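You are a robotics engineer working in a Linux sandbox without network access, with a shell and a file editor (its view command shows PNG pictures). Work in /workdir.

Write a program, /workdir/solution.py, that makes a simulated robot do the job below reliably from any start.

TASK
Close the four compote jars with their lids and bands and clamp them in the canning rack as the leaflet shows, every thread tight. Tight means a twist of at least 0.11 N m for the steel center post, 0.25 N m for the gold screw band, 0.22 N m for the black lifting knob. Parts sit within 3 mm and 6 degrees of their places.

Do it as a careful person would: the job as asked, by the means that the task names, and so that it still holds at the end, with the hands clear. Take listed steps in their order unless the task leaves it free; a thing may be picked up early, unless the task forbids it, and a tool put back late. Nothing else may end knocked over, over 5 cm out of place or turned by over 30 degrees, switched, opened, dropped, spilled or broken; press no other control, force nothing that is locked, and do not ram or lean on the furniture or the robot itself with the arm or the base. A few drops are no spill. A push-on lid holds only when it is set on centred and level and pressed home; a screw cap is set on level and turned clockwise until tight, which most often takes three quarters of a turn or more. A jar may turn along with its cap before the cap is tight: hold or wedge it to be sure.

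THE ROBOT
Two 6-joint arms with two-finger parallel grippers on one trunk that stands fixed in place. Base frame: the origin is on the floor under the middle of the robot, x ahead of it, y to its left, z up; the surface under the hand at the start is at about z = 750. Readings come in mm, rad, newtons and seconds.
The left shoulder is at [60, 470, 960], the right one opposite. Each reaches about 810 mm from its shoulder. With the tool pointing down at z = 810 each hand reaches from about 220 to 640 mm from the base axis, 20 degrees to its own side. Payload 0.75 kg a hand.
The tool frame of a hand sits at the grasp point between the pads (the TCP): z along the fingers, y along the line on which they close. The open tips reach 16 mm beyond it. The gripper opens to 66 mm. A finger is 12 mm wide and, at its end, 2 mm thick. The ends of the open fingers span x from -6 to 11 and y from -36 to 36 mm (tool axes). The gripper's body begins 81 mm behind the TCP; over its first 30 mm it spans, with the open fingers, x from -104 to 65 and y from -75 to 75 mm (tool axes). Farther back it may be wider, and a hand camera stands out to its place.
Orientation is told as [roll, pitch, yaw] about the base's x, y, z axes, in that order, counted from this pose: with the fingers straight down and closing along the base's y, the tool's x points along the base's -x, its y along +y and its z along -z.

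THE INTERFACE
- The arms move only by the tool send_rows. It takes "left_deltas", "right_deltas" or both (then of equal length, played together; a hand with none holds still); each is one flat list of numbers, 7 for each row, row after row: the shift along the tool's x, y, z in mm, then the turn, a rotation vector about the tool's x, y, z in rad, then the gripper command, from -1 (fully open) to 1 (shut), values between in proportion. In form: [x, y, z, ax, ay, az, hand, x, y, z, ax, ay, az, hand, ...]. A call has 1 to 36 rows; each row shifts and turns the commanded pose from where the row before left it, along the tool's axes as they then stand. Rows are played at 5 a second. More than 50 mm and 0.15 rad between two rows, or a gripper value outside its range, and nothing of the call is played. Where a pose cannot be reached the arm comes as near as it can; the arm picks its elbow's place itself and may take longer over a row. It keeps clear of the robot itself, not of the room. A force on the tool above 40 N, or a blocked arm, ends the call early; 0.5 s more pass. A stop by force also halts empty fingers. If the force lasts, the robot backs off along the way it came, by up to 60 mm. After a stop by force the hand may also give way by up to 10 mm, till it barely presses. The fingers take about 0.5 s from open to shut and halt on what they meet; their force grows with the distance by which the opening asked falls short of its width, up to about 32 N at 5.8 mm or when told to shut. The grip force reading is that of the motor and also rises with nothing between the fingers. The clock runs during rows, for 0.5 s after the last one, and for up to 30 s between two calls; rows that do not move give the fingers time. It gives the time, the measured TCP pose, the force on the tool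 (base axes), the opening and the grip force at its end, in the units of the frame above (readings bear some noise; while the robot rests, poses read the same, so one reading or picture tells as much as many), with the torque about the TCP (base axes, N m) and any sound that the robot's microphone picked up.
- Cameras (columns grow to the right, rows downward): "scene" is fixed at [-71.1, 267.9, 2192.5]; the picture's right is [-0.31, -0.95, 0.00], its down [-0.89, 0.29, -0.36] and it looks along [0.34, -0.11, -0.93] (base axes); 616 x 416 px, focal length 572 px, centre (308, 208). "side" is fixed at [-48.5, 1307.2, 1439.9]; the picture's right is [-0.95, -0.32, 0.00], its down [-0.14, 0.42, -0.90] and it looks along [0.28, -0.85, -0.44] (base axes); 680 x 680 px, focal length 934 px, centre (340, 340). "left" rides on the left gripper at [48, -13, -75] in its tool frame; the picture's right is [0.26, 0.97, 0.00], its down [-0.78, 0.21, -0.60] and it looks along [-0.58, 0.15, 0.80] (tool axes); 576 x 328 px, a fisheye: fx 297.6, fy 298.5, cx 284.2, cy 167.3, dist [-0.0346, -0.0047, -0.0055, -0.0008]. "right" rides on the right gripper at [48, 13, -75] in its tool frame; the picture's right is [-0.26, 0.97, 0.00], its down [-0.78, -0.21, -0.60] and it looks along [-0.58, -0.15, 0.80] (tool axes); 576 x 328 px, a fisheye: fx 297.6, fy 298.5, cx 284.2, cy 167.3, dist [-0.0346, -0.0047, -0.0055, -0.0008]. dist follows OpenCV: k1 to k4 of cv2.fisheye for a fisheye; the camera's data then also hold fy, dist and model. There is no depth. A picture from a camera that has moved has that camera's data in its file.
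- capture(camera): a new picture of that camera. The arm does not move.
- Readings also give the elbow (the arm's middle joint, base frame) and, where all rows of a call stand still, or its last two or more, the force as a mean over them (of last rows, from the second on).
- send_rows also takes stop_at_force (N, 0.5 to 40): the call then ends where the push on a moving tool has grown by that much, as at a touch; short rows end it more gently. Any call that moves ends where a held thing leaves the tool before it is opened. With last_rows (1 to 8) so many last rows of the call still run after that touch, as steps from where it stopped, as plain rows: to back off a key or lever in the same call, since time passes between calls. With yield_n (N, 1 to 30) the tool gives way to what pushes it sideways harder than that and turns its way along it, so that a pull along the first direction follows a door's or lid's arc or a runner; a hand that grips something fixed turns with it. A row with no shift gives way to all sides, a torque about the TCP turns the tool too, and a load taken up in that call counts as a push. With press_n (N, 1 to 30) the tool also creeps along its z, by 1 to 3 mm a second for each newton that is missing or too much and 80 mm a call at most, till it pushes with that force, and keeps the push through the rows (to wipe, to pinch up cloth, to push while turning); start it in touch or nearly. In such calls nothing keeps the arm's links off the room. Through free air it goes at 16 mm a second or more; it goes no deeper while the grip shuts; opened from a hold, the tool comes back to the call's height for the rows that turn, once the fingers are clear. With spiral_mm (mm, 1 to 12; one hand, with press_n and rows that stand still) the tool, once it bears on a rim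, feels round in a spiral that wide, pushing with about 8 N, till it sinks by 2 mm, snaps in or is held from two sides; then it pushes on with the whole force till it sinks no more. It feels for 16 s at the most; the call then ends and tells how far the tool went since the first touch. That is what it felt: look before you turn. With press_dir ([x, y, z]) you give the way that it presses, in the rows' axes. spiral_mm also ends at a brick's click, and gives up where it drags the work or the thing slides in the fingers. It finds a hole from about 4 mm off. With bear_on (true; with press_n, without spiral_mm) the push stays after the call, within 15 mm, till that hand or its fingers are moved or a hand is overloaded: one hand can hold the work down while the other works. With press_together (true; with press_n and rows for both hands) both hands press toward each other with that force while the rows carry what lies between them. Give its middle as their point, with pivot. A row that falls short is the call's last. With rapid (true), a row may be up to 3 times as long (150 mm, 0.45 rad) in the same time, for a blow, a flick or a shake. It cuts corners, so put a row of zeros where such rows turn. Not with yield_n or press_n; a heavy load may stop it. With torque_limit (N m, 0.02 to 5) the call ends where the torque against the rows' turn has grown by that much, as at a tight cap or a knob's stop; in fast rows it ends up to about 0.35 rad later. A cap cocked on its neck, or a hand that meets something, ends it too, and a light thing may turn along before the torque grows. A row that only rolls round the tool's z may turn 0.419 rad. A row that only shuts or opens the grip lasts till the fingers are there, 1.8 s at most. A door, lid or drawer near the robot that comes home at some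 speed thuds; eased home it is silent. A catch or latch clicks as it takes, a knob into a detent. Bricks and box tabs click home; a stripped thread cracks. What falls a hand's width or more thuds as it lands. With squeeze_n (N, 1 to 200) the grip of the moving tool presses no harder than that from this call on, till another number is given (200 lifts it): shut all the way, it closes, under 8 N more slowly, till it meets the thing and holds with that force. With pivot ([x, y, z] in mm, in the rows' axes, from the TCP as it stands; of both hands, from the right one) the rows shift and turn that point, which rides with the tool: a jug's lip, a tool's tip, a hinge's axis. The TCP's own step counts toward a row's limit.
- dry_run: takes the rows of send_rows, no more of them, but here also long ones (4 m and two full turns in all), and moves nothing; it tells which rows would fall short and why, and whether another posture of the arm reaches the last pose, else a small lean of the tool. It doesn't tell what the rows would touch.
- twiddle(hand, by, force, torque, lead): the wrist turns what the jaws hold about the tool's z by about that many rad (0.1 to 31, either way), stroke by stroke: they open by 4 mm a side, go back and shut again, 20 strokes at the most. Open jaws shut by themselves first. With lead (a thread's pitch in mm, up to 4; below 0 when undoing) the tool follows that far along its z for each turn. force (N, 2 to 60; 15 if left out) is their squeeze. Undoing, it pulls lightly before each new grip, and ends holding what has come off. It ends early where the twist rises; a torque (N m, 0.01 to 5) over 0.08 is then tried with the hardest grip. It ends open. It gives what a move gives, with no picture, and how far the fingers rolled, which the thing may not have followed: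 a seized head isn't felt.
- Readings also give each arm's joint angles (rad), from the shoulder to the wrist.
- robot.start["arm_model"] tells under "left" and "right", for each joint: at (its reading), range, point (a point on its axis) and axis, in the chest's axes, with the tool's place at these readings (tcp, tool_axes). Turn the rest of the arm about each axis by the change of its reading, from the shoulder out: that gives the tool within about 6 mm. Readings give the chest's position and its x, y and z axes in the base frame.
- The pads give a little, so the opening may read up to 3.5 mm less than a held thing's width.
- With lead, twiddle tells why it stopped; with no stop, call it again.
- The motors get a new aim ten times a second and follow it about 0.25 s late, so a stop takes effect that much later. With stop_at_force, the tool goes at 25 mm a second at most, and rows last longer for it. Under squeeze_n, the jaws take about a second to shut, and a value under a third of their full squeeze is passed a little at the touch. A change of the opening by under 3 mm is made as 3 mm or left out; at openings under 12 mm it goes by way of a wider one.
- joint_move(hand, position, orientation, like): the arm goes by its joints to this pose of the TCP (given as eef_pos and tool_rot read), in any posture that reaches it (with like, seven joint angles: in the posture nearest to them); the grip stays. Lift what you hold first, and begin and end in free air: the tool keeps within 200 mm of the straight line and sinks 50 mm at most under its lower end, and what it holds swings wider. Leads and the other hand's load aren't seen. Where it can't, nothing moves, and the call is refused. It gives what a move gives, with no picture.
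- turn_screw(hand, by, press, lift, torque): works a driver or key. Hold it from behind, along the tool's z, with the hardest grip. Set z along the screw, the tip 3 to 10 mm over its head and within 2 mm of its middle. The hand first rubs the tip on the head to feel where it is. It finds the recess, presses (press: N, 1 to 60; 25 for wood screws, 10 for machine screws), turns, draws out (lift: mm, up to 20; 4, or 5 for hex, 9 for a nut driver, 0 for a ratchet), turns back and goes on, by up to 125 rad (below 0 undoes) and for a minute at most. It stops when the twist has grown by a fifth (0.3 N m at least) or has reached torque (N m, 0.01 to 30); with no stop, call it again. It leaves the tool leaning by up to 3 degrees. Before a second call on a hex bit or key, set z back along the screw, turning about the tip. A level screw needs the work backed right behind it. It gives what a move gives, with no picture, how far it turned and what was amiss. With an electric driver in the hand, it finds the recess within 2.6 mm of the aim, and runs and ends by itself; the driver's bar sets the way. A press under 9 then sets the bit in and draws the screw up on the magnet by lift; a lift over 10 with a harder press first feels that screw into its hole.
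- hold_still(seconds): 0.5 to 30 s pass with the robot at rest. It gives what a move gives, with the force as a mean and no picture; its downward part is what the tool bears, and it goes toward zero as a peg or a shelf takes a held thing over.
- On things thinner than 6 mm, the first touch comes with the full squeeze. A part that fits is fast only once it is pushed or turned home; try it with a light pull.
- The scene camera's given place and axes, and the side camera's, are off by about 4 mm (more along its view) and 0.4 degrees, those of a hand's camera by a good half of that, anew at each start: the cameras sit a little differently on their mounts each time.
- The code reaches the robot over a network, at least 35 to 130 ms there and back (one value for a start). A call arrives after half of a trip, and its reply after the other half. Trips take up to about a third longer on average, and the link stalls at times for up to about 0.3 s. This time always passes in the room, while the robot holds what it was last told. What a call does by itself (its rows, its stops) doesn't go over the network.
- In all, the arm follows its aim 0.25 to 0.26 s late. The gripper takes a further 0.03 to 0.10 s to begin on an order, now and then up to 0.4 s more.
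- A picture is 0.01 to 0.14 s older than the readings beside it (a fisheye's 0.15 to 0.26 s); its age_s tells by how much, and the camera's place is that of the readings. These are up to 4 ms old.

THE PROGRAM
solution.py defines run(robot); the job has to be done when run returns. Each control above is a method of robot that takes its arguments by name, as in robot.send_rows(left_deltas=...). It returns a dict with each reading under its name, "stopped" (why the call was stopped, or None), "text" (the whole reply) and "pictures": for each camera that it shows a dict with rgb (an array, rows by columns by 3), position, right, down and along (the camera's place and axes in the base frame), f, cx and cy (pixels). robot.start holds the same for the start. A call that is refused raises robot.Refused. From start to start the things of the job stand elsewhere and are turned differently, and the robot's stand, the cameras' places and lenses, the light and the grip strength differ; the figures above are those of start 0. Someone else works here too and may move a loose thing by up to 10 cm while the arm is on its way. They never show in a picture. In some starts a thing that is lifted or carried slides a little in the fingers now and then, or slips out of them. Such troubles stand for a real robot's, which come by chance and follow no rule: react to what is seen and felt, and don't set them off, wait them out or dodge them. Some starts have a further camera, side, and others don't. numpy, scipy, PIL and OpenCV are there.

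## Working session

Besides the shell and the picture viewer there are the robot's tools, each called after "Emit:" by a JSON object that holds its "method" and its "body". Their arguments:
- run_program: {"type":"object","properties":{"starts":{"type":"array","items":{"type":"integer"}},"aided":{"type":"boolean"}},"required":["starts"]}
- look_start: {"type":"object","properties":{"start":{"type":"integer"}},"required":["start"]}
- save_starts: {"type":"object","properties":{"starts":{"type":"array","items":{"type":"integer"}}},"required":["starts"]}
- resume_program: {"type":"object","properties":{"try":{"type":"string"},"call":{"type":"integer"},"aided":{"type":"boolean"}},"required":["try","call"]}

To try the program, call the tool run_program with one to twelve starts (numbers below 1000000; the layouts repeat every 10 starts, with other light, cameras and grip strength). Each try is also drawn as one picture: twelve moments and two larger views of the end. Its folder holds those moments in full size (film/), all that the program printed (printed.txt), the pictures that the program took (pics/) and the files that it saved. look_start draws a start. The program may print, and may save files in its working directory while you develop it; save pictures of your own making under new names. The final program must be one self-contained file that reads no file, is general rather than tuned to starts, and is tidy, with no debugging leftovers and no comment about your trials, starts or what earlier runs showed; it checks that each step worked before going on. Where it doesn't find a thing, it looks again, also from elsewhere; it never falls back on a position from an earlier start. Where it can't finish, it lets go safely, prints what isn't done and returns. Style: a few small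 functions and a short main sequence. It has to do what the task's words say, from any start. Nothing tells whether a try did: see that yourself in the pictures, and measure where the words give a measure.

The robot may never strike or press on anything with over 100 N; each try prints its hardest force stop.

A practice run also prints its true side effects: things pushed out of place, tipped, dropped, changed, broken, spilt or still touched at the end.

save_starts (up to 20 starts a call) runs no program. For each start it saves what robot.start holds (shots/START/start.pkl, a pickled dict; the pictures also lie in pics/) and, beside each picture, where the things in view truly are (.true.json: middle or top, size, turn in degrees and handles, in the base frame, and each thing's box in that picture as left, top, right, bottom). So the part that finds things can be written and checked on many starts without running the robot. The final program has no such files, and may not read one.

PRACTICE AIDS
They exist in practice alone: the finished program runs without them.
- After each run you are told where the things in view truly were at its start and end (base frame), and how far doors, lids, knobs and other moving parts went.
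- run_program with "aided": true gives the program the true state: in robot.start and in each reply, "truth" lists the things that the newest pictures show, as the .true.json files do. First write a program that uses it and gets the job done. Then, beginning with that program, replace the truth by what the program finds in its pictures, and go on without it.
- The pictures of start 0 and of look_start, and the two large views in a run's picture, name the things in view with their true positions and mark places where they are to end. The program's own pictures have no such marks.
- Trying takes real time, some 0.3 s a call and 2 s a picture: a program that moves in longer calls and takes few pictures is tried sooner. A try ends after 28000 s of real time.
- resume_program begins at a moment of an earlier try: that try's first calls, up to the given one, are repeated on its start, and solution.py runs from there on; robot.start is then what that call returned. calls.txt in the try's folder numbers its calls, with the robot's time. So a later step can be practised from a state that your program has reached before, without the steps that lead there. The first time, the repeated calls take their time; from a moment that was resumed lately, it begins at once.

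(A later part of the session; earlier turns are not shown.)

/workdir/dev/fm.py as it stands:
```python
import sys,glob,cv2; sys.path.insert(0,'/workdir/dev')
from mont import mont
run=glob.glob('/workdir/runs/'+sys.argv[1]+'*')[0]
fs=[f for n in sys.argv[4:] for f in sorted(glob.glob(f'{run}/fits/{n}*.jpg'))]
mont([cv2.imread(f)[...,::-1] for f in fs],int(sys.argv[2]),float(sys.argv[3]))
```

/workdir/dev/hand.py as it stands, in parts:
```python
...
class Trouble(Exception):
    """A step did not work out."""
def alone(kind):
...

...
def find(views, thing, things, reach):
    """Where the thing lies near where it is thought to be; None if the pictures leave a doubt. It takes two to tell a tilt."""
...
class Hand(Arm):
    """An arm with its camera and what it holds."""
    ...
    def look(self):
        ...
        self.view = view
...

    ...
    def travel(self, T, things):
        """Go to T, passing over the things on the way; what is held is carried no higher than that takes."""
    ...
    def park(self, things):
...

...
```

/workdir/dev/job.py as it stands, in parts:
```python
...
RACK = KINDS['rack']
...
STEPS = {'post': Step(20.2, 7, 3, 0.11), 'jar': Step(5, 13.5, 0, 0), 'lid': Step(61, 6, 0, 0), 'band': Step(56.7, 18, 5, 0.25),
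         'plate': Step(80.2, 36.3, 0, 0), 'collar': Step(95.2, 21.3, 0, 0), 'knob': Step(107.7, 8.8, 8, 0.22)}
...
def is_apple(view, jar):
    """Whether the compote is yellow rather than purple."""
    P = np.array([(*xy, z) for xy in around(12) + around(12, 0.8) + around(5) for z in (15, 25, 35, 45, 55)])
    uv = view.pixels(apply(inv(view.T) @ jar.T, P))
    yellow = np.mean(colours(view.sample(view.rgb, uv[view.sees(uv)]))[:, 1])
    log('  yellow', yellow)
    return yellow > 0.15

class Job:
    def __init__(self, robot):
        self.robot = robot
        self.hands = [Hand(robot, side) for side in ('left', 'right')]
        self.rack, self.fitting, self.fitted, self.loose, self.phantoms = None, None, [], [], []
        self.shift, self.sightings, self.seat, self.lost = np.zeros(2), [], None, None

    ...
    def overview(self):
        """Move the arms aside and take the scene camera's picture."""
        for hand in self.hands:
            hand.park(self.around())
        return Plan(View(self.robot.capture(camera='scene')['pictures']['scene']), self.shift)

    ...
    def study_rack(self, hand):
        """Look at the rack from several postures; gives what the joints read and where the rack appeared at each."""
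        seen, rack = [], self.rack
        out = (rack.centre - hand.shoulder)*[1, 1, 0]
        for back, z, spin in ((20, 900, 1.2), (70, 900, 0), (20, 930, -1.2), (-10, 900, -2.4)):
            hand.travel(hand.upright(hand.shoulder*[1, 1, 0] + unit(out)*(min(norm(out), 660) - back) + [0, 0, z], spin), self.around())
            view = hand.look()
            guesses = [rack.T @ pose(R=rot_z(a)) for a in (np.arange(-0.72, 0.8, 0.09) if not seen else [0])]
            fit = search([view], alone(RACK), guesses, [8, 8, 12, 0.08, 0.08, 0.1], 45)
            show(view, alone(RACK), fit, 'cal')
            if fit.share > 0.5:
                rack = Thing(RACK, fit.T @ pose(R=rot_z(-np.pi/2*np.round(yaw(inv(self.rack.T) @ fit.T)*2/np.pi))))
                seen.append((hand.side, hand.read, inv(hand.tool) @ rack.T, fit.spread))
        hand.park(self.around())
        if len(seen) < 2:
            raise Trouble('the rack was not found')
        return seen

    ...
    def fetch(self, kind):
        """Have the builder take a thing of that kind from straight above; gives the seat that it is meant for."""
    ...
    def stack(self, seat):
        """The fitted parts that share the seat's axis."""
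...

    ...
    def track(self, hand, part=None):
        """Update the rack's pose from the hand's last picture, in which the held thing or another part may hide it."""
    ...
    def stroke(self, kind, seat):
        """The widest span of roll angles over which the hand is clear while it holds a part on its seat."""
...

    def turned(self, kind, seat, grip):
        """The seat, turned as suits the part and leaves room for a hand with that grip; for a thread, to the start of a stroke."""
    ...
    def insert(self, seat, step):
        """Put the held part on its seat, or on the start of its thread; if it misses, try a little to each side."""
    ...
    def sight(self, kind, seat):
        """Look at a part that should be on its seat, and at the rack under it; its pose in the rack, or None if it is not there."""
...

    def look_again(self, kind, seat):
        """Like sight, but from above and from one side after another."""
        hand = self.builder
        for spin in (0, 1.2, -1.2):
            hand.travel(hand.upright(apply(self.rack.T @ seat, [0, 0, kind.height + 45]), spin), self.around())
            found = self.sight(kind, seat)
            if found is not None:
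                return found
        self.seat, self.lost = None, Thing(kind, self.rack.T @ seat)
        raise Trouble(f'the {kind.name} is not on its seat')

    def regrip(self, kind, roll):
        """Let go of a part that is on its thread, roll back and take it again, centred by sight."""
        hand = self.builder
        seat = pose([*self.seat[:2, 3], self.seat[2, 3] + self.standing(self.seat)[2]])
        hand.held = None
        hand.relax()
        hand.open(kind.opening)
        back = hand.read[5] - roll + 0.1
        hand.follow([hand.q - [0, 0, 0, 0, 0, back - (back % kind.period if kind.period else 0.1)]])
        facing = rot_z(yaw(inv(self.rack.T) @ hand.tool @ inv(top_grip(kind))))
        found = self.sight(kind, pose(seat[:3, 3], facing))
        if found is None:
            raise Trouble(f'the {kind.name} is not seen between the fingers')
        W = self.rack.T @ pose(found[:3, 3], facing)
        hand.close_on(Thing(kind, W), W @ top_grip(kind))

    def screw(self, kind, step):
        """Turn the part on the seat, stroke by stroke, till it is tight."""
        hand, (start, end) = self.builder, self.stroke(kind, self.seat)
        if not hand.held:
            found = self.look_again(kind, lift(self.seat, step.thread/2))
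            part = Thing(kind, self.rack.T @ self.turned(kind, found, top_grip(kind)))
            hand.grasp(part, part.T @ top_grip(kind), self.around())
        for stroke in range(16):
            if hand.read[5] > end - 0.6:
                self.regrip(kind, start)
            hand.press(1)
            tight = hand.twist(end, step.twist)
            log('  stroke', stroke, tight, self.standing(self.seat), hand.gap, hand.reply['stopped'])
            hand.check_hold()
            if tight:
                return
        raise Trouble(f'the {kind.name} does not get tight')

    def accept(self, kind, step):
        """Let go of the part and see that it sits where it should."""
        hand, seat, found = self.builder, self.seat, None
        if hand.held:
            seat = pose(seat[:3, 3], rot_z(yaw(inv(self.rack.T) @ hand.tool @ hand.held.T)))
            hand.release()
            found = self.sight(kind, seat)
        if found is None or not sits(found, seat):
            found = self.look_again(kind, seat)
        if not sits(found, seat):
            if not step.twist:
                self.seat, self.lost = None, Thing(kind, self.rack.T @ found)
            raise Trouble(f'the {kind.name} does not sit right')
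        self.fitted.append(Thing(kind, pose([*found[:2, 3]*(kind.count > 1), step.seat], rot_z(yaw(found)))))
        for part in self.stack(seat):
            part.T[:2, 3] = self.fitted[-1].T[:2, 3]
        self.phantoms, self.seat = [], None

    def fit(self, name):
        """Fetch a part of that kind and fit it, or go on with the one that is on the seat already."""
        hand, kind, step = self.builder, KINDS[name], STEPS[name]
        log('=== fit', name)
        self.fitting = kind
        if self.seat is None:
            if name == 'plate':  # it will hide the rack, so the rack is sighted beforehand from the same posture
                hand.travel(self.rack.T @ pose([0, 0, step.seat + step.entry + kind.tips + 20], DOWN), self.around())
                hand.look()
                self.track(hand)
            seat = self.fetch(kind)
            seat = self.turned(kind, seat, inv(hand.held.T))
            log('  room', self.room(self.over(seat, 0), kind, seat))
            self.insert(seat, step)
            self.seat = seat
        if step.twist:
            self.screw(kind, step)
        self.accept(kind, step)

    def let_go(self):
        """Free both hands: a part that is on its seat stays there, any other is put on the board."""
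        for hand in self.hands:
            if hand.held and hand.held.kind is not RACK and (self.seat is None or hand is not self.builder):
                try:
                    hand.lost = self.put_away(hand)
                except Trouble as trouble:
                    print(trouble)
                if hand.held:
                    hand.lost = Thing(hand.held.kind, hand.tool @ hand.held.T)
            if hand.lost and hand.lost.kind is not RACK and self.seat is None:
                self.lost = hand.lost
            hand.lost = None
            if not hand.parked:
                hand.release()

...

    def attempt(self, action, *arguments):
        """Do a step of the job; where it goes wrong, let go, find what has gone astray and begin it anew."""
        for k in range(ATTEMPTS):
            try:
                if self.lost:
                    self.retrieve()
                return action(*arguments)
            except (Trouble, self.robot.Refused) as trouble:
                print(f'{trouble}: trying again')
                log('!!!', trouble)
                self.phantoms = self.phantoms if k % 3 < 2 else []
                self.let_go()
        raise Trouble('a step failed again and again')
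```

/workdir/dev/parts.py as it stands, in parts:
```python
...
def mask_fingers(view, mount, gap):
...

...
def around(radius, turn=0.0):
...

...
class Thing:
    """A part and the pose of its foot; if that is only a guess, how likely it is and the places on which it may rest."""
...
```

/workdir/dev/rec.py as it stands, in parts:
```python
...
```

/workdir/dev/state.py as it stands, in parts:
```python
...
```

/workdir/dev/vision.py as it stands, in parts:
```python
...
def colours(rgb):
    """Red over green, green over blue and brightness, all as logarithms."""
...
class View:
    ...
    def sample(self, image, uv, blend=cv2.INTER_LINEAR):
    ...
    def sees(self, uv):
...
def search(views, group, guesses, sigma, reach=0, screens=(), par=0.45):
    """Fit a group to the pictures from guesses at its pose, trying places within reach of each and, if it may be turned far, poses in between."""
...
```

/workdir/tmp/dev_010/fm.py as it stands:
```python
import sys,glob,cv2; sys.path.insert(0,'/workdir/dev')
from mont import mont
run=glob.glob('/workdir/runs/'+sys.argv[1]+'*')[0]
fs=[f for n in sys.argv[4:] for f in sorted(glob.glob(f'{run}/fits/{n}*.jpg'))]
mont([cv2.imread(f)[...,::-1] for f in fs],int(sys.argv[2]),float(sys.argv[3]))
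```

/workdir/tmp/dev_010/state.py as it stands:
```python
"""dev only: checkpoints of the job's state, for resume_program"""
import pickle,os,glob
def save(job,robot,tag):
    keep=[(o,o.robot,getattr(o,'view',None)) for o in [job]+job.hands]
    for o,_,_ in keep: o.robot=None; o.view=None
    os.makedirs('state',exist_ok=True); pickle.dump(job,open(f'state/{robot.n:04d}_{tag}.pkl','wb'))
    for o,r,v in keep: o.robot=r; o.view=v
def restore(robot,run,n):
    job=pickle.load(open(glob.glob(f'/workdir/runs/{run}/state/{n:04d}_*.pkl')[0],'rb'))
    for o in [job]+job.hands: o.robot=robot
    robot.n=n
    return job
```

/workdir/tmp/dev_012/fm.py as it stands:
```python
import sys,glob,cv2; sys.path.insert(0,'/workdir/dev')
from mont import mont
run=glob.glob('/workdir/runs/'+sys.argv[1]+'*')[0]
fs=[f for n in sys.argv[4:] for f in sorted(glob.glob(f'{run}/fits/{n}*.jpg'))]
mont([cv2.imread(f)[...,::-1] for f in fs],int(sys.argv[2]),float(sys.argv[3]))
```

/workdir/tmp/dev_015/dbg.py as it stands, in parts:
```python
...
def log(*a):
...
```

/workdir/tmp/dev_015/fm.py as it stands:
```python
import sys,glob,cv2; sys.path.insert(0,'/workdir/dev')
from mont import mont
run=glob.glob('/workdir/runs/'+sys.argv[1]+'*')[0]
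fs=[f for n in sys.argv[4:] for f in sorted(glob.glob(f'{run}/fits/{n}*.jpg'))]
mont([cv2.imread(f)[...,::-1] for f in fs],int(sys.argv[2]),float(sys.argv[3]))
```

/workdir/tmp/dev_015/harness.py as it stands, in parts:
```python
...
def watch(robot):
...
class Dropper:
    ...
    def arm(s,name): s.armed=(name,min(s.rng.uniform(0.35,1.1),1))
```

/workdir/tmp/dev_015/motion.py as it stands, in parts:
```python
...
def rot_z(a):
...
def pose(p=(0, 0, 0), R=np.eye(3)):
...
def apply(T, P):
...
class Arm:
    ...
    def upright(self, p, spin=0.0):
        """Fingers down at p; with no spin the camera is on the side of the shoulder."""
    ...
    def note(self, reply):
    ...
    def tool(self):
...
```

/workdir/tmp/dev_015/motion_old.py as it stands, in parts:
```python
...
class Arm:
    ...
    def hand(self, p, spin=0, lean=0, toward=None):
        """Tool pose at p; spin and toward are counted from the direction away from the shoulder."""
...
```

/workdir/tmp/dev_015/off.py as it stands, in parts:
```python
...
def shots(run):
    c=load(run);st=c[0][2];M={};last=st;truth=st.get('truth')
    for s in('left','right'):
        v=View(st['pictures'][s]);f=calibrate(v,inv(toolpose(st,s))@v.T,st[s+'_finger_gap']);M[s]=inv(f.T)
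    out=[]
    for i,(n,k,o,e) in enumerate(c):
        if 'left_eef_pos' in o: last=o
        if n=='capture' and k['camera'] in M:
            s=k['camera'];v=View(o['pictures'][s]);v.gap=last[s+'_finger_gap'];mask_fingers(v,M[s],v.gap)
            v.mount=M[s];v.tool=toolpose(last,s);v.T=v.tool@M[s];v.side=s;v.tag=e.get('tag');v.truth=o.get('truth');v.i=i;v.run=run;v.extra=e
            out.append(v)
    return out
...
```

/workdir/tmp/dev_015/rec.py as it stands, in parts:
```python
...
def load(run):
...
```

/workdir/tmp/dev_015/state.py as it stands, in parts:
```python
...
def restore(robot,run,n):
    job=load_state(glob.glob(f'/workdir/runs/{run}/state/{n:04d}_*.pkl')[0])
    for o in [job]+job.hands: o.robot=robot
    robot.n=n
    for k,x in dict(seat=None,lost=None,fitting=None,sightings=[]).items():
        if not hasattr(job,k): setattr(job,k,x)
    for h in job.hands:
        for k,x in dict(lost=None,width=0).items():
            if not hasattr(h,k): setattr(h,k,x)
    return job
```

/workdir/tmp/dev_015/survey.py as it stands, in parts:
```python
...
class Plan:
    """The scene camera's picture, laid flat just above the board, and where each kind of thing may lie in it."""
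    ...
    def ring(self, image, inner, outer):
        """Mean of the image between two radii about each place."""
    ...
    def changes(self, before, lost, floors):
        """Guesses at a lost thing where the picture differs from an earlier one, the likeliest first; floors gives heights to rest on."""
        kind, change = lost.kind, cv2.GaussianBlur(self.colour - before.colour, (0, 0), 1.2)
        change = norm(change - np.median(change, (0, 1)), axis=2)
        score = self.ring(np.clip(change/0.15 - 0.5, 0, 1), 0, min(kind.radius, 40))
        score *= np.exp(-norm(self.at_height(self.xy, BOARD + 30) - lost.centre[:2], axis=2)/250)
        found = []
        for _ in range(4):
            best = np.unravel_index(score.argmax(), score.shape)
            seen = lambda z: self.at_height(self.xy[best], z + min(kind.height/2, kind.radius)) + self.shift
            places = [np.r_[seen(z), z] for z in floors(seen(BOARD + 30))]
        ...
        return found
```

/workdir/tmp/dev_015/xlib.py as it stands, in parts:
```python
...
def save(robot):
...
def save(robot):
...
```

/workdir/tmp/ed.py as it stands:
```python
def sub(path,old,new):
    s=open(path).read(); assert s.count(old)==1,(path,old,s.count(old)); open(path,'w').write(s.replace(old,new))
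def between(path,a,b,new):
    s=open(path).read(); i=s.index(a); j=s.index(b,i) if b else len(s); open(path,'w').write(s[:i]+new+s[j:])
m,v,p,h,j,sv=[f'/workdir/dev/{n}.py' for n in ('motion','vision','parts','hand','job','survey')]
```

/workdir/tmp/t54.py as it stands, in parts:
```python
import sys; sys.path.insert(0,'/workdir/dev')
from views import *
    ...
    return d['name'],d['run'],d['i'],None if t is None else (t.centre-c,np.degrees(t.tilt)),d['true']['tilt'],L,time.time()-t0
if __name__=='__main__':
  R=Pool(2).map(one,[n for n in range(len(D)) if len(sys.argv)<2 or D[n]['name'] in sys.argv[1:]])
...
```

```bash
cd /workdir; cat > tmp/t60.py <<'E'
import sys; sys.path.insert(0,'/workdir/dev')
from job import *; from rec import load
import time,glob,os
from multiprocessing import Pool
cv2.setNumThreads(1)
class R:
    def __init__(s,st): s.start=st
def one(run):
    c=load(run);r=R(c[0][2]);hands={s:Hand(r,s) for s in('left','right')};rough=None;out=[];last=c[0][2];racks={}
    for i,(n,k,o,e) in enumerate(c[:27]):
        if 'left_eef_pos' in o: last=o
        if n!='capture': continue
        if k['camera']=='scene':
            if rough is None: rough=Plan(View(o['pictures']['scene']),np.zeros(2)).find('rack',1,[])[0]
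            continue
        h=hands[k['camera']];h.note(last);v=View(o['pictures'][h.side]);v.T=h.tool@h.mount;mask_fingers(v,h.mount,h.gap)
        rack=racks.get(h.side);t0=time.time()
        guesses=[rough.T@pose(R=rot_z(a)) for a in np.arange(-0.72,0.8,0.09)] if rack is None else [rack]
        fit=search([v],alone(RACK),guesses,[8,8,12,0.08,0.08,0.1],45)
        if fit.share>0.5: racks[h.side]=fit.T
        out.append(f'{h.side[0]}{fit.share:.2f}/{fit.count}/{time.time()-t0:.1f}s')
    return run,out
if __name__=='__main__':
    for run,out in Pool(2).map(one,[os.path.basename(f) for f in sorted(glob.glob('runs/013*')+glob.glob('runs/015*'))]): print(run,*out)
E
OMP_NUM_THREADS=1 python3 tmp/t60.py
```

```text
013_start40 l0.94/297/1.9s l0.80/302/0.3s l0.86/205/0.3s l0.92/216/0.2s r0.67/231/2.0s r0.55/206/0.2s r0.83/248/0.2s r0.97/309/0.2s
013_start41 l0.95/270/2.0s l0.73/267/0.2s l0.87/262/0.3s l0.84/234/0.2s r0.78/264/1.9s r0.59/221/0.3s r0.88/243/0.2s r0.98/297/0.2s
013_start42 l0.75/182/2.3s l0.44/177/0.2s l0.62/232/0.3s l0.84/234/0.2s r0.96/314/2.0s r0.85/313/0.3s r0.90/219/0.3s r0.85/247/0.3s
013_start43 l0.98/282/2.1s l0.80/308/0.3s l0.89/284/0.3s l0.85/265/0.2s r0.81/287/2.1s r0.68/236/0.2s r0.84/211/0.2s r0.96/271/0.2s
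013_start44 l0.84/234/2.0s l0.69/259/0.2s l0.86/256/0.2s l0.93/294/0.2s r0.95/251/1.9s r0.90/337/0.2s r0.88/253/0.2s r0.95/336/0.2s
013_start45 l0.96/273/2.0s l0.80/293/0.3s l0.90/290/0.2s l0.82/249/0.2s r0.73/270/1.8s r0.66/233/0.2s r0.91/211/0.2s r0.96/214/0.2s
013_start46 l0.87/261/1.9s l0.80/291/0.2s l0.86/233/0.2s l0.95/279/0.2s r0.77/214/1.9s r0.71/268/0.2s r0.87/251/0.2s r0.94/344/0.2s
013_start47 l0.83/233/2.0s l0.50/204/0.2s l0.69/235/0.2s l0.84/215/0.2s r0.95/309/2.0s r0.86/315/0.4s r0.88/232/0.3s r0.88/264/0.3s
013_start48 l0.95/247/2.0s l0.69/248/0.2s l0.85/266/0.2s l0.68/216/0.2s r0.43/110/2.2s r0.56/229/2.0s r0.67/161/0.3s r0.95/62/0.2s
013_start49 l0.79/235/2.0s l0.68/254/0.2s l0.81/205/0.2s l0.85/253/0.2s r0.93/276/1.9s r0.80/302/0.2s r0.92/254/0.2s r0.94/316/0.2s
015_start60 l0.91/252/2.2s l0.78/305/0.3s l0.88/267/0.3s l0.96/257/0.3s r0.74/249/1.9s r0.59/243/0.2s r0.89/282/0.2s r0.93/292/0.3s
015_start63 l0.97/253/1.9s l0.74/271/0.2s l0.87/276/0.2s l0.70/201/0.2s r0.81/275/2.0s r0.65/231/0.2s r0.84/215/0.2s r0.94/244/0.2s
015_start67 l0.83/212/1.9s l0.52/205/0.3s l0.62/219/0.2s l0.77/212/0.2s r0.97/308/1.9s r0.85/309/0.3s r0.80/227/0.3s r0.83/275/0.2s
015_start68 l0.95/266/2.0s l0.78/288/0.2s l0.89/291/0.2s l0.76/214/0.2s r0.54/158/1.8s r0.49/203/0.2s r0.64/160/0.2s r0.93/81/0.2s
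```

```bash
cd /workdir; python3 dev/fm.py 015_start68 2 0.6 0040 0042 0044 0046
```

```text
(no output)
```

View /workdir/tmp/a.png

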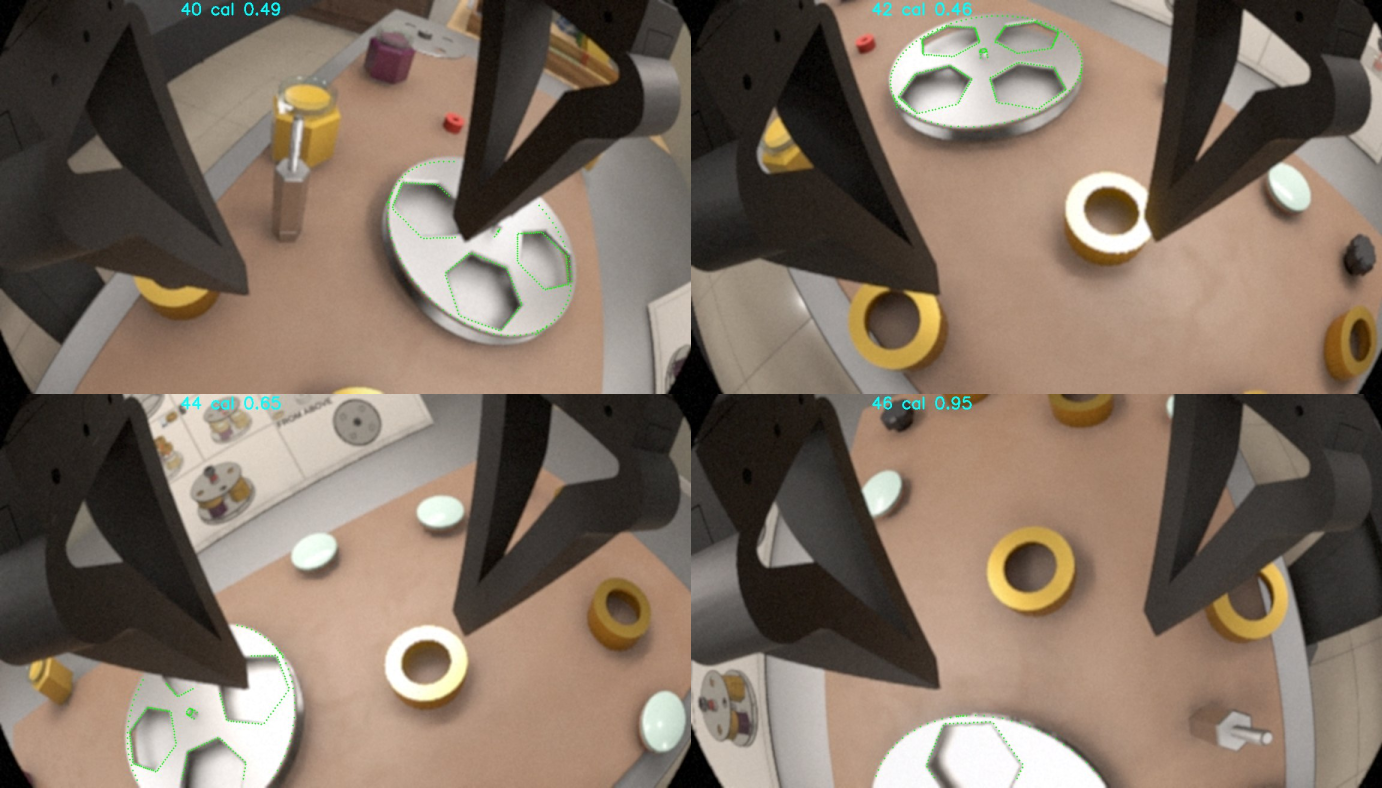

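```bash
cd /workdir; grep -h '!!!' runs/011*/log.txt runs/013*/log.txt | sed 's/^\[[0-9]*\] //' | sort | uniq -c; cat > tmp/t61.py <<'E'
import sys,glob,os; sys.path.insert(0,'/workdir/dev')
from rec import *
for r in sorted(glob.glob('/workdir/runs/01[135]*')):
    r=os.path.basename(r);c=load(r);pos={};near={};tools=[]
    for i,(n,k,o,e) in enumerate(c):
        if 'left_eef_pos' in o:
            for s in('left','right'):
                if o[s+'_finger_gap']<58:
                    for nm,p in pos.items():
                        if np.linalg.norm(np.array(o[s+'_eef_pos'])-p)<60: near[nm]=1
        for t in o.get('truth') or []:
            p=np.array(t['centre']);nm=t['name']
            if nm in pos and nm not in near and np.linalg.norm(p-pos[nm])>6: print(r,i,nm,pos[nm],p)
            pos[nm]=p
E
python3 tmp/t61.py | cut -c1-130 | head -30
```

```text
      1 !!! the arm was stopped on its way
      1 !!! the fingers missed the band
      1 !!! the fingers missed the lid
      4 !!! the jar has moved
      9 !!! the jar has slid in the fingers
      1 !!! the jar is not held as it should be
      8 !!! the jar is not where it was seen
      5 !!! the lid has moved
      1 !!! the lid is not held as it should be
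      4 !!! the post has moved
      1 !!! the post is not held as it should be
      1 !!! the post is not where it was seen
      4 !!! there is no way to move the lid
      2 !!! there is no way to move the post
011_start21 0 glass jar lid [260. 118. 765.] [ 296. -159.  769.]
011_start21 0 apple compote jar [282. 340. 793.] [291. 468. 793.]
011_start21 0 glass jar lid [ 296. -159.  769.] [ 542. -189.  769.]
011_start21 0 blueberry compote jar [297. 263. 793.] [540. 270. 793.]
011_start21 0 glass jar lid [ 542. -189.  769.] [ 502. -273.  769.]
011_start21 0 gold screw band [421. -92. 772.] [ 283. -304.  768.]
011_start21 0 gold screw band [ 283. -304.  768.] [ 418. -176.  772.]
011_start21 0 gold screw band [ 418. -176.  772.] [ 363. -271.  772.]
011_start21 1 apple compote jar [291. 468. 793.] [282. 340. 793.]
011_start21 1 glass jar lid [ 502. -273.  769.] [260. 118. 765.]
011_start21 1 blueberry compote jar [540. 270. 793.] [297. 263. 793.]
011_start21 1 glass jar lid [260. 118. 765.] [ 296. -159.  769.]
011_start21 1 apple compote jar [282. 340. 793.] [291. 468. 793.]
011_start21 1 glass jar lid [ 296. -159.  769.] [ 542. -189.  769.]
011_start21 1 blueberry compote jar [297. 263. 793.] [540. 270. 793.]
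011_start21 1 glass jar lid [ 542. -189.  769.] [ 502. -273.  769.]
011_start21 1 gold screw band [ 363. -271.  772.] [421. -92. 772.]
011_start21 1 gold screw band [421. -92. 772.] [ 283. -304.  768.]
011_start21 1 gold screw band [ 283. -304.  768.] [ 418. -176.  772.]
011_start21 1 gold screw band [ 418. -176.  772.] [ 363. -271.  772.]
011_start21 2 apple compote jar [291. 468. 793.] [282. 340. 793.]
011_start21 2 glass jar lid [ 502. -273.  769.] [260. 118. 765.]
011_start21 2 blueberry compote jar [540. 270. 793.] [297. 263. 793.]
011_start21 2 glass jar lid [260. 118. 765.] [ 296. -159.  769.]
011_start21 2 apple compote jar [282. 340. 793.] [291. 468. 793.]
011_start21 2 glass jar lid [ 296. -159.  769.] [ 542. -189.  769.]
011_start21 2 blueberry compote jar [297. 263. 793.] [540. 270. 793.]
011_start21 2 glass jar lid [ 542. -189.  769.] [ 502. -273.  769.]
011_start21 2 gold screw band [ 363. -271.  772.] [421. -92. 772.]
011_start21 2 gold screw band [421. -92. 772.] [ 283. -304.  768.]Traceback (most recent call last):
  File "/workdir/tmp/t61.py", line 13, in <module>
    if nm in pos and nm not in near and np.linalg.norm(p-pos[nm])>6: print(r,i,nm,pos[nm],p)
                                                                     ~~~~~^^^^^^^^^^^^^^^^^^
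BrokenPipeError: [Errno 32] Broken pipe
```

```bash
cd /workdir; cat > tmp/t61.py <<'E'
import sys,glob,os; sys.path.insert(0,'/workdir/dev')
from rec import *
for r in sorted(glob.glob('/workdir/runs/01[135]*')):
    r=os.path.basename(r);c=load(r);known=[(t['name'],np.array(t['centre'])) for t in c[0][2].get('truth') or []];touched=set();hand=[]
    for i,(n,k,o,e) in enumerate(c):
        if 'left_eef_pos' in o:
            for s in('left','right'):
                if o[s+'_finger_gap']<62 and o[s+'_finger_force']>5: hand.append(i)
        for t in o.get('truth') or []:
            p=np.array(t['centre']);nm=t['name']
            if not any(a==nm and np.linalg.norm(p-b)<8 for a,b in known):
                if not hand or i-hand[-1]>4: print(r,i,nm,p,'last grip',hand[-1:] )
                known.append((nm,p))
E
python3 tmp/t61.py | cut -c1-130 | head -30
```

```text
013_start41 105 apple compote jar [356. 405. 793.] last grip [97]
013_start42 451 glass jar lid [ 427. -298.  769.] last grip [443]
013_start44 193 blueberry compote jar [396.  91. 793.] last grip [187]
013_start44 194 blueberry compote jar [425.  67. 793.] last grip [187]
013_start44 195 blueberry compote jar [437.  57. 793.] last grip [187]
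013_start48 198 blueberry compote jar [482. 502. 793.] last grip [149]
013_start48 199 blueberry compote jar [467. 493. 793.] last grip [149]
013_start48 200 blueberry compote jar [460. 489. 793.] last grip [149]
015_start63 299 apple compote jar [520. 139. 855.] last grip [292]
015_start63 303 apple compote jar [618. 211. 786.] last grip [292]
015_start63 303 blueberry compote jar [665. 258. 781.] last grip [292]
015_start63 304 apple compote jar [649. 201. 775.] last grip [292]
015_start68 179 blueberry compote jar [412. 338. 793.] last grip [171]
```

```bash
cd /workdir; cat > tmp/e8.py <<'E'
import sys; sys.path.insert(0,'/workdir/tmp')
from ed import *
sub(j,"            if fit.share > 0.5:\n                rack =","            if fit.share > 0.42:\n                rack =")
sub(j,"yellow = np.mean(colours(view.sample(view.rgb, uv[view.sees(uv)]))[:, 1])","yellow = np.average(colours(view.sample(view.rgb, uv))[:, 1], weights=view.sees(uv) + 1e-3)")
sub(sv,"score = self.ring(np.clip(change/0.15 - 0.5, 0, 1), 0, min(kind.radius, 40))","score = self.ring(np.clip(change/0.15 - 0.5, 0, 1)*(1 - 0.7*self.brown), 0, min(kind.radius, 40))")
between(j,"    def look_again(self","    def regrip",'''    def look_again(self, kind, seat):
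        """Like sight, but from above and from one side after another."""
        hand = self.builder
        for spin in (0, 1.2, -1.2):
            hand.travel(hand.upright(apply(self.rack.T @ seat, [0, 0, kind.height + 45]), spin), self.around())
            found = self.sight(kind, seat)
            if found is not None:
                return found
        self.seat, self.lost = None, Thing(kind, self.rack.T @ seat)
        raise Trouble(f'the {kind.name} is not on its seat')

''')
between(j,"    def fit(self, name):","    def let_go",'''    def missing(self):
        """The names of the parts that are still to be fitted, in order."""
        return [name for name in STEPS for _ in range(KINDS[name].count - sum(t.kind.name == name for t in self.fitted))]

    def fit(self):
        """Fetch the next part and fit it, or go on with the one that is on its seat already."""
        while self.doubted and self.seat is None:
            lid = self.doubted.pop()
            self.fitted.remove(lid)
            self.fitting, self.seat = lid.kind, lid.T
            self.accept()
        hand = self.builder
        if self.seat is None:
            kind = self.fitting = KINDS[self.missing()[0]]
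            log('=== fit', kind.name)
            step = STEPS[kind.name]
            if kind.name == 'plate':  # it will hide the rack, so the rack is sighted beforehand from the same posture
                hand.travel(self.rack.T @ pose([0, 0, step.seat + step.entry + kind.tips + 20], DOWN), self.around())
                hand.look()
                self.track(hand)
            seat = self.turned(kind, self.fetch(kind), inv(hand.held.T))
            self.insert(seat, step)
            self.seat = seat
        if STEPS[self.fitting.name].twist:
            self.screw()
        self.accept()

''')
sub(j,"    def screw(self, kind, step):\n        \"\"\"Turn the part on the seat, stroke by stroke, till it is tight.\"\"\"\n        hand, (start, end) = self.builder, self.stroke(kind, self.seat)\n",
"    def screw(self):\n        \"\"\"Turn the part on the seat, stroke by stroke, till it is tight.\"\"\"\n        hand, kind, step = self.builder, self.fitting, STEPS[self.fitting.name]\n        start, end = self.stroke(kind, self.seat)\n")
sub(j,"    def accept(self, kind, step):","    def accept(self):")
sub(j,"        hand, seat, found = self.builder, self.seat, None\n","        hand, kind, step, seat, found = self.builder, self.fitting, STEPS[self.fitting.name], self.seat, None\n")
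sub(j,"self.rack, self.fitting, self.fitted, self.loose, self.phantoms = None, None, [], [], []","self.rack, self.fitting, self.fitted, self.loose, self.phantoms, self.doubted = None, None, [], [], [], []")
sub(j,"    def attempt(self, action, *arguments):","    def attempt(self, action):")
sub(j,"return action(*arguments)","return action()")
sub(j,"                self.lost = hand.lost\n","                self.lost = hand.lost\n                self.doubted = [t for t in self.fitted if t.kind.name == 'lid' and self.stack(t.T)[-1] is t]\n")
sub('/workdir/dev/state.py',"sightings=[])","sightings=[],doubted=[])")
E
python3 tmp/e8.py; python3 -c "import sys;sys.path.insert(0,'dev');import job"
```

```text
(no output)
```

```bash
cd /workdir; cat >> dev/harness.py <<'E'
def practise(robot,job,kinds,chance=1.0,seed=0):
    """drop each part of these kinds once; parts that are given up are skipped"""
    import state
    watch(robot);rng=np.random.default_rng(int(robot.start['pictures']['scene']['rgb'].sum())+seed if 'scene' in robot.start['pictures'] else seed);d=Dropper(robot,rng)
    skipped=[];m0=J.Job.missing;s0=J.Job.seats
    def missing(self):
        m=m0(self)
        for s in skipped:
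            if s in m: m.remove(s)
        return m
    def seats(self,thing,view):
        need={'lid':'jar','band':'lid'}.get(thing.kind.name)
        return [s for s in s0(self,thing,view) if not need or any(t.kind.name==need for t in self.stack(s))]
    J.Job.missing=missing;J.Job.seats=seats
    while job.missing():
        name=job.missing()[0];state.save(job,robot,name)
        if name in kinds and rng.random()<chance: d.arm(name)
        try: job.attempt(job.fit)
        except J.Trouble as t:
            log('GAVE UP',t);print('gave up',name);job.lost=job.seat=None
            skipped+={'post':['post','plate','collar','knob'],'jar':['jar','lid','band'],'lid':['lid','band'],'plate':['plate','collar','knob'],'collar':['collar','knob']}.get(name,[name])
        d.armed=None
E
cat > solution.py <<'E'
import sys; sys.path.insert(0,'/workdir/dev')
from job import *; from rec import *; import dbg, traceback, state, harness, builtins
def run(robot):
    robot=dbg.robot=Rec(robot)
    import job as J; J.print=lambda *a: log('  print',*a)
    try: main(robot)
    except Exception: log(traceback.format_exc()); print(traceback.format_exc()[-200:])
def main(robot):
    job=Job(robot);job.attempt(job.prepare);state.save(job,robot,'prepared')
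    job.attempt(job.bring_rack)
    harness.practise(robot,job,list(STEPS))
    for h in job.hands: h.park(job.around())
    log('=== done')
E
rm -rf tmp/dev_016; cp -r dev tmp/dev_016
```

```text
(no output)
```

Emit:
{"method": "run_program", "body": {"starts": [71,72,74,75], "aided": true}}

```text
start 71: the program ran to its end; ended at 2970 s after 1619 calls; force stops 0; side effects: none; picture: runs/016_start71/film.png
truly, at the start (base frame, mm): apple compote jar middle [282.0, 340.0, 793.0], turned 81.0 degrees; glass jar lid middle [260.0, 118.0, 765.0], turned -123.0 degrees; blueberry compote jar middle [297.0, 263.0, 793.0], turned 95.0 degrees; glass jar lid middle [296.0, -159.0, 769.0], turned -87.0 degrees; apple compote jar middle [291.0, 468.0, 793.0], turned 3.0 degrees; glass jar lid middle [542.0, -189.0, 769.0], turned -26.0 degrees; blueberry compote jar middle [540.0, 270.0, 793.0], turned -104.0 degrees; glass jar lid middle [502.0, -273.0, 769.0], turned 74.0 degrees; hold-down plate middle [521.0, 460.0, 769.0], turned -139.0 degrees; red collar middle [525.0, 12.0, 768.0], turned -18.0 degrees; steel center post middle [328.0, 70.0, 810.0], turned -90.0 degrees; gold screw band middle [421.0, -92.0, 772.0], turned -105.0 degrees; gold screw band middle [283.0, -304.0, 768.0], turned 0.0 degrees; gold screw band middle [418.0, -176.0, 772.0], turned -90.0 degrees; gold screw band middle [363.0, -271.0, 772.0], turned 25.0 degrees; black lifting knob middle [427.0, -6.0, 774.0], turned 0.0 degrees
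truly, at the end (base frame, mm): apple compote jar middle [455.0, 170.0, 798.0], turned 37.0 degrees; glass jar lid middle [516.0, 127.0, 830.0], turned 7.0 degrees; blueberry compote jar middle [516.0, 127.0, 798.0], turned 7.0 degrees; glass jar lid middle [454.0, 169.0, 830.0], turned -49.0 degrees; apple compote jar middle [474.0, 65.0, 798.0], turned 98.0 degrees; glass jar lid middle [474.0, 66.0, 830.0], turned 177.0 degrees; blueberry compote jar middle [358.0, 233.0, 793.0], turned 89.0 degrees; glass jar lid middle [504.0, -274.0, 769.0], turned 74.0 degrees; hold-down plate middle [465.0, 117.0, 850.0], turned -170.0 degrees; red collar middle [465.0, 118.0, 864.0], turned 180.0 degrees; steel center post middle [464.0, 118.0, 830.0], turned 100.0 degrees; gold screw band middle [516.0, 127.0, 829.0], turned -61.0 degrees; gold screw band middle [282.0, -305.0, 767.0], turned 0.0 degrees; gold screw band middle [455.0, 170.0, 829.0], turned -134.0 degrees; gold screw band middle [474.0, 65.0, 829.0], turned -24.0 degrees; black lifting knob middle [464.0, 118.0, 883.0], turned 92.0 degrees
gave up jar

start 72: the program ran to its end; ended at 4066 s after 2560 calls; force stops 0; side effects: none; picture: runs/016_start72/film.png
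truly, at the start (base frame, mm): apple compote jar middle [470.0, 295.0, 793.0], turned -84.0 degrees; glass jar lid middle [335.0, -253.0, 769.0], turned -20.0 degrees; blueberry compote jar middle [340.0, -62.0, 793.0], turned -115.0 degrees; glass jar lid middle [478.0, -250.0, 769.0], turned 145.0 degrees; apple compote jar middle [357.0, 267.0, 793.0], turned -68.0 degrees; glass jar lid middle [310.0, -366.0, 765.0], turned -1.0 degrees; blueberry compote jar middle [483.0, 42.0, 793.0], turned -164.0 degrees; glass jar lid middle [352.0, -491.0, 769.0], turned -148.0 degrees; hold-down plate middle [646.0, 172.0, 769.0], turned 4.0 degrees; red collar middle [397.0, -266.0, 768.0], turned -168.0 degrees; steel center post middle [378.0, -180.0, 810.0], turned -90.0 degrees; gold screw band middle [564.0, -409.0, 772.0], turned 40.0 degrees; gold screw band middle [564.0, -500.0, 772.0], turned 19.0 degrees; gold screw band middle [419.0, -399.0, 772.0], turned 114.0 degrees; gold screw band middle [468.0, -504.0, 772.0], turned -90.0 degrees; black lifting knob middle [566.0, -328.0, 774.0], turned -148.0 degrees
truly, at the end (base frame, mm): apple compote jar middle [485.0, -220.0, 798.0], turned -86.0 degrees; glass jar lid middle [353.0, -114.0, 769.0], turned 78.0 degrees; blueberry compote jar middle [533.0, -163.0, 798.0], turned 124.0 degrees; glass jar lid middle [364.0, -29.0, 769.0], turned 146.0 degrees; apple compote jar middle [477.0, -114.0, 798.0], turned 94.0 degrees; glass jar lid middle [533.0, -164.0, 830.0], turned -22.0 degrees; blueberry compote jar middle [428.0, -171.0, 798.0], turned 64.0 degrees; glass jar lid middle [406.0, -51.0, 769.0], turned 49.0 degrees; hold-down plate middle [399.0, 91.0, 769.0], turned 59.0 degrees; red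 collar middle [398.0, -266.0, 768.0], turned -168.0 degrees; steel center post middle [480.0, -167.0, 830.0], turned 33.0 degrees; gold screw band middle [565.0, -409.0, 772.0], turned 40.0 degrees; gold screw band middle [565.0, -500.0, 772.0], turned 19.0 degrees; gold screw band middle [420.0, -399.0, 772.0], turned 114.0 degrees; gold screw band middle [469.0, -504.0, 772.0], turned -90.0 degrees; black lifting knob middle [567.0, -328.0, 774.0], turned -148.0 degrees
gave up lid
gave up lid
gave up lid
gave up lid
gave up plate

start 74: the program ran to its end; ended at 2643 s after 1340 calls; force stops 2, the hardest at 51 N; side effects: none; picture: runs/016_start74/film.png
truly, at the start (base frame, mm): apple compote jar middle [488.0, 130.0, 793.0], turned -80.0 degrees; glass jar lid middle [307.0, -27.0, 764.0], turned 20.0 degrees; blueberry compote jar middle [428.0, 214.0, 793.0], turned -157.0 degrees; glass jar lid middle [461.0, -179.0, 769.0], turned 103.0 degrees; apple compote jar middle [333.0, 369.0, 793.0], turned -119.0 degrees; glass jar lid middle [347.0, -405.0, 769.0], turned 11.0 degrees; blueberry compote jar middle [377.0, 107.0, 793.0], turned -130.0 degrees; glass jar lid middle [309.0, -195.0, 765.0], turned 171.0 degrees; hold-down plate middle [549.0, 342.0, 769.0], turned 90.0 degrees; red collar middle [308.0, -105.0, 762.0], turned -155.0 degrees; steel center post middle [378.0, -80.0, 810.0], turned -90.0 degrees; gold screw band middle [547.0, -388.0, 772.0], turned 146.0 degrees; gold screw band middle [452.0, -274.0, 772.0], turned 17.0 degrees; gold screw band middle [455.0, -354.0, 772.0], turned 1.0 degrees; gold screw band middle [544.0, -257.0, 772.0], turned 161.0 degrees; black lifting knob middle [611.0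, -285.0, 774.0], turned 5.0 degrees
truly, at the end (base frame, mm): apple compote jar middle [470.0, -90.0, 798.0], turned 163.0 degrees; glass jar lid middle [483.0, -316.0, 788.0], turned -164.0 degrees; blueberry compote jar middle [475.0, -283.0, 788.0], turned 105.0 degrees; glass jar lid middle [470.0, -90.0, 830.0], turned 66.0 degrees; apple compote jar middle [497.0, -193.0, 798.0], turned -136.0 degrees; glass jar lid middle [535.0, -128.0, 830.0], turned 9.0 degrees; blueberry compote jar middle [535.0, -129.0, 798.0], turned 13.0 degrees; glass jar lid middle [398.0, -180.0, 780.0], turned -24.0 degrees; hold-down plate middle [522.0, 240.0, 769.0], turned 75.0 degrees; red collar middle [308.0, -105.0, 762.0], turned -154.0 degrees; steel center post middle [483.0, -142.0, 830.0], turned 164.0 degrees; gold screw band middle [484.0, -316.0, 789.0], turned -167.0 degrees; gold screw band middle [470.0, -90.0, 829.0], turned -178.0 degrees; gold screw band middle [535.0, -129.0, 829.0], turned 176.0 degrees; gold screw band middle [543.0, -258.0, 772.0], turned 162.0 degrees; black lifting knob middle [611.0, -285.0, 774.0], turned 5.0 degrees
gave up lid
gave up band
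gave up plate
gave up lid

start 75: the program ran to its end; ended at 2774 s after 1430 calls; force stops 0; side effects: none; picture: runs/016_start75/film.png
truly, at the start (base frame, mm): apple compote jar middle [597.0, 298.0, 793.0], turned -20.0 degrees; glass jar lid middle [259.0, 57.0, 765.0], turned 26.0 degrees; blueberry compote jar middle [428.0, 298.0, 793.0], turned 114.0 degrees; glass jar lid middle [260.0, 171.0, 765.0], turned -155.0 degrees; apple compote jar middle [326.0, 523.0, 793.0], turned 26.0 degrees; glass jar lid middle [545.0, -179.0, 769.0], turned 19.0 degrees; blueberry compote jar middle [294.0, 342.0, 793.0], turned 89.0 degrees; glass jar lid middle [323.0, -297.0, 765.0], turned 79.0 degrees; hold-down plate middle [499.0, 448.0, 769.0], turned -99.0 degrees; red collar middle [370.0, -38.0, 768.0], turned -124.0 degrees; steel center post middle [328.0, 70.0, 810.0], turned -90.0 degrees; gold screw band middle [456.0, 0.0, 772.0], turned -102.0 degrees; gold screw band middle [260.0, -100.0, 770.0], turned -1.0 degrees; gold screw band middle [514.0, -265.0, 772.0], turned 159.0 degrees; gold screw band middle [451.0, -157.0, 772.0], turned -171.0 degrees; black lifting knob middle [272.0, -32.0, 774.0], turned -137.0 degrees
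truly, at the end (base frame, mm): apple compote jar middle [461.0, 83.0, 798.0], turned 27.0 degrees; glass jar lid middle [411.0, 138.0, 830.0], turned -54.0 degrees; blueberry compote jar middle [411.0, 138.0, 798.0], turned -66.0 degrees; glass jar lid middle [517.0, 132.0, 830.0], turned -101.0 degrees; apple compote jar middle [467.0, 188.0, 798.0], turned -35.0 degrees; glass jar lid middle [467.0, 187.0, 830.0], turned 150.0 degrees; blueberry compote jar middle [517.0, 133.0, 798.0], turned 175.0 degrees; glass jar lid middle [324.0, -301.0, 764.0], turned 77.0 degrees; hold-down plate middle [464.0, 136.0, 850.0], turned -4.0 degrees; red collar middle [464.0, 136.0, 864.0], turned -59.0 degrees; steel center post middle [464.0, 135.0, 830.0], turned 146.0 degrees; gold screw band middle [467.0, 188.0, 829.0], turned -166.0 degrees; gold screw band middle [517.0, 133.0, 829.0], turned -24.0 degrees; gold screw band middle [514.0, -264.0, 772.0], turned 159.0 degrees; gold screw band middle [411.0, 138.0, 829.0], turned -137.0 degrees; black lifting knob middle [464.0, 135.0, 883.0], turned -15.0 degrees
gave up lid
```

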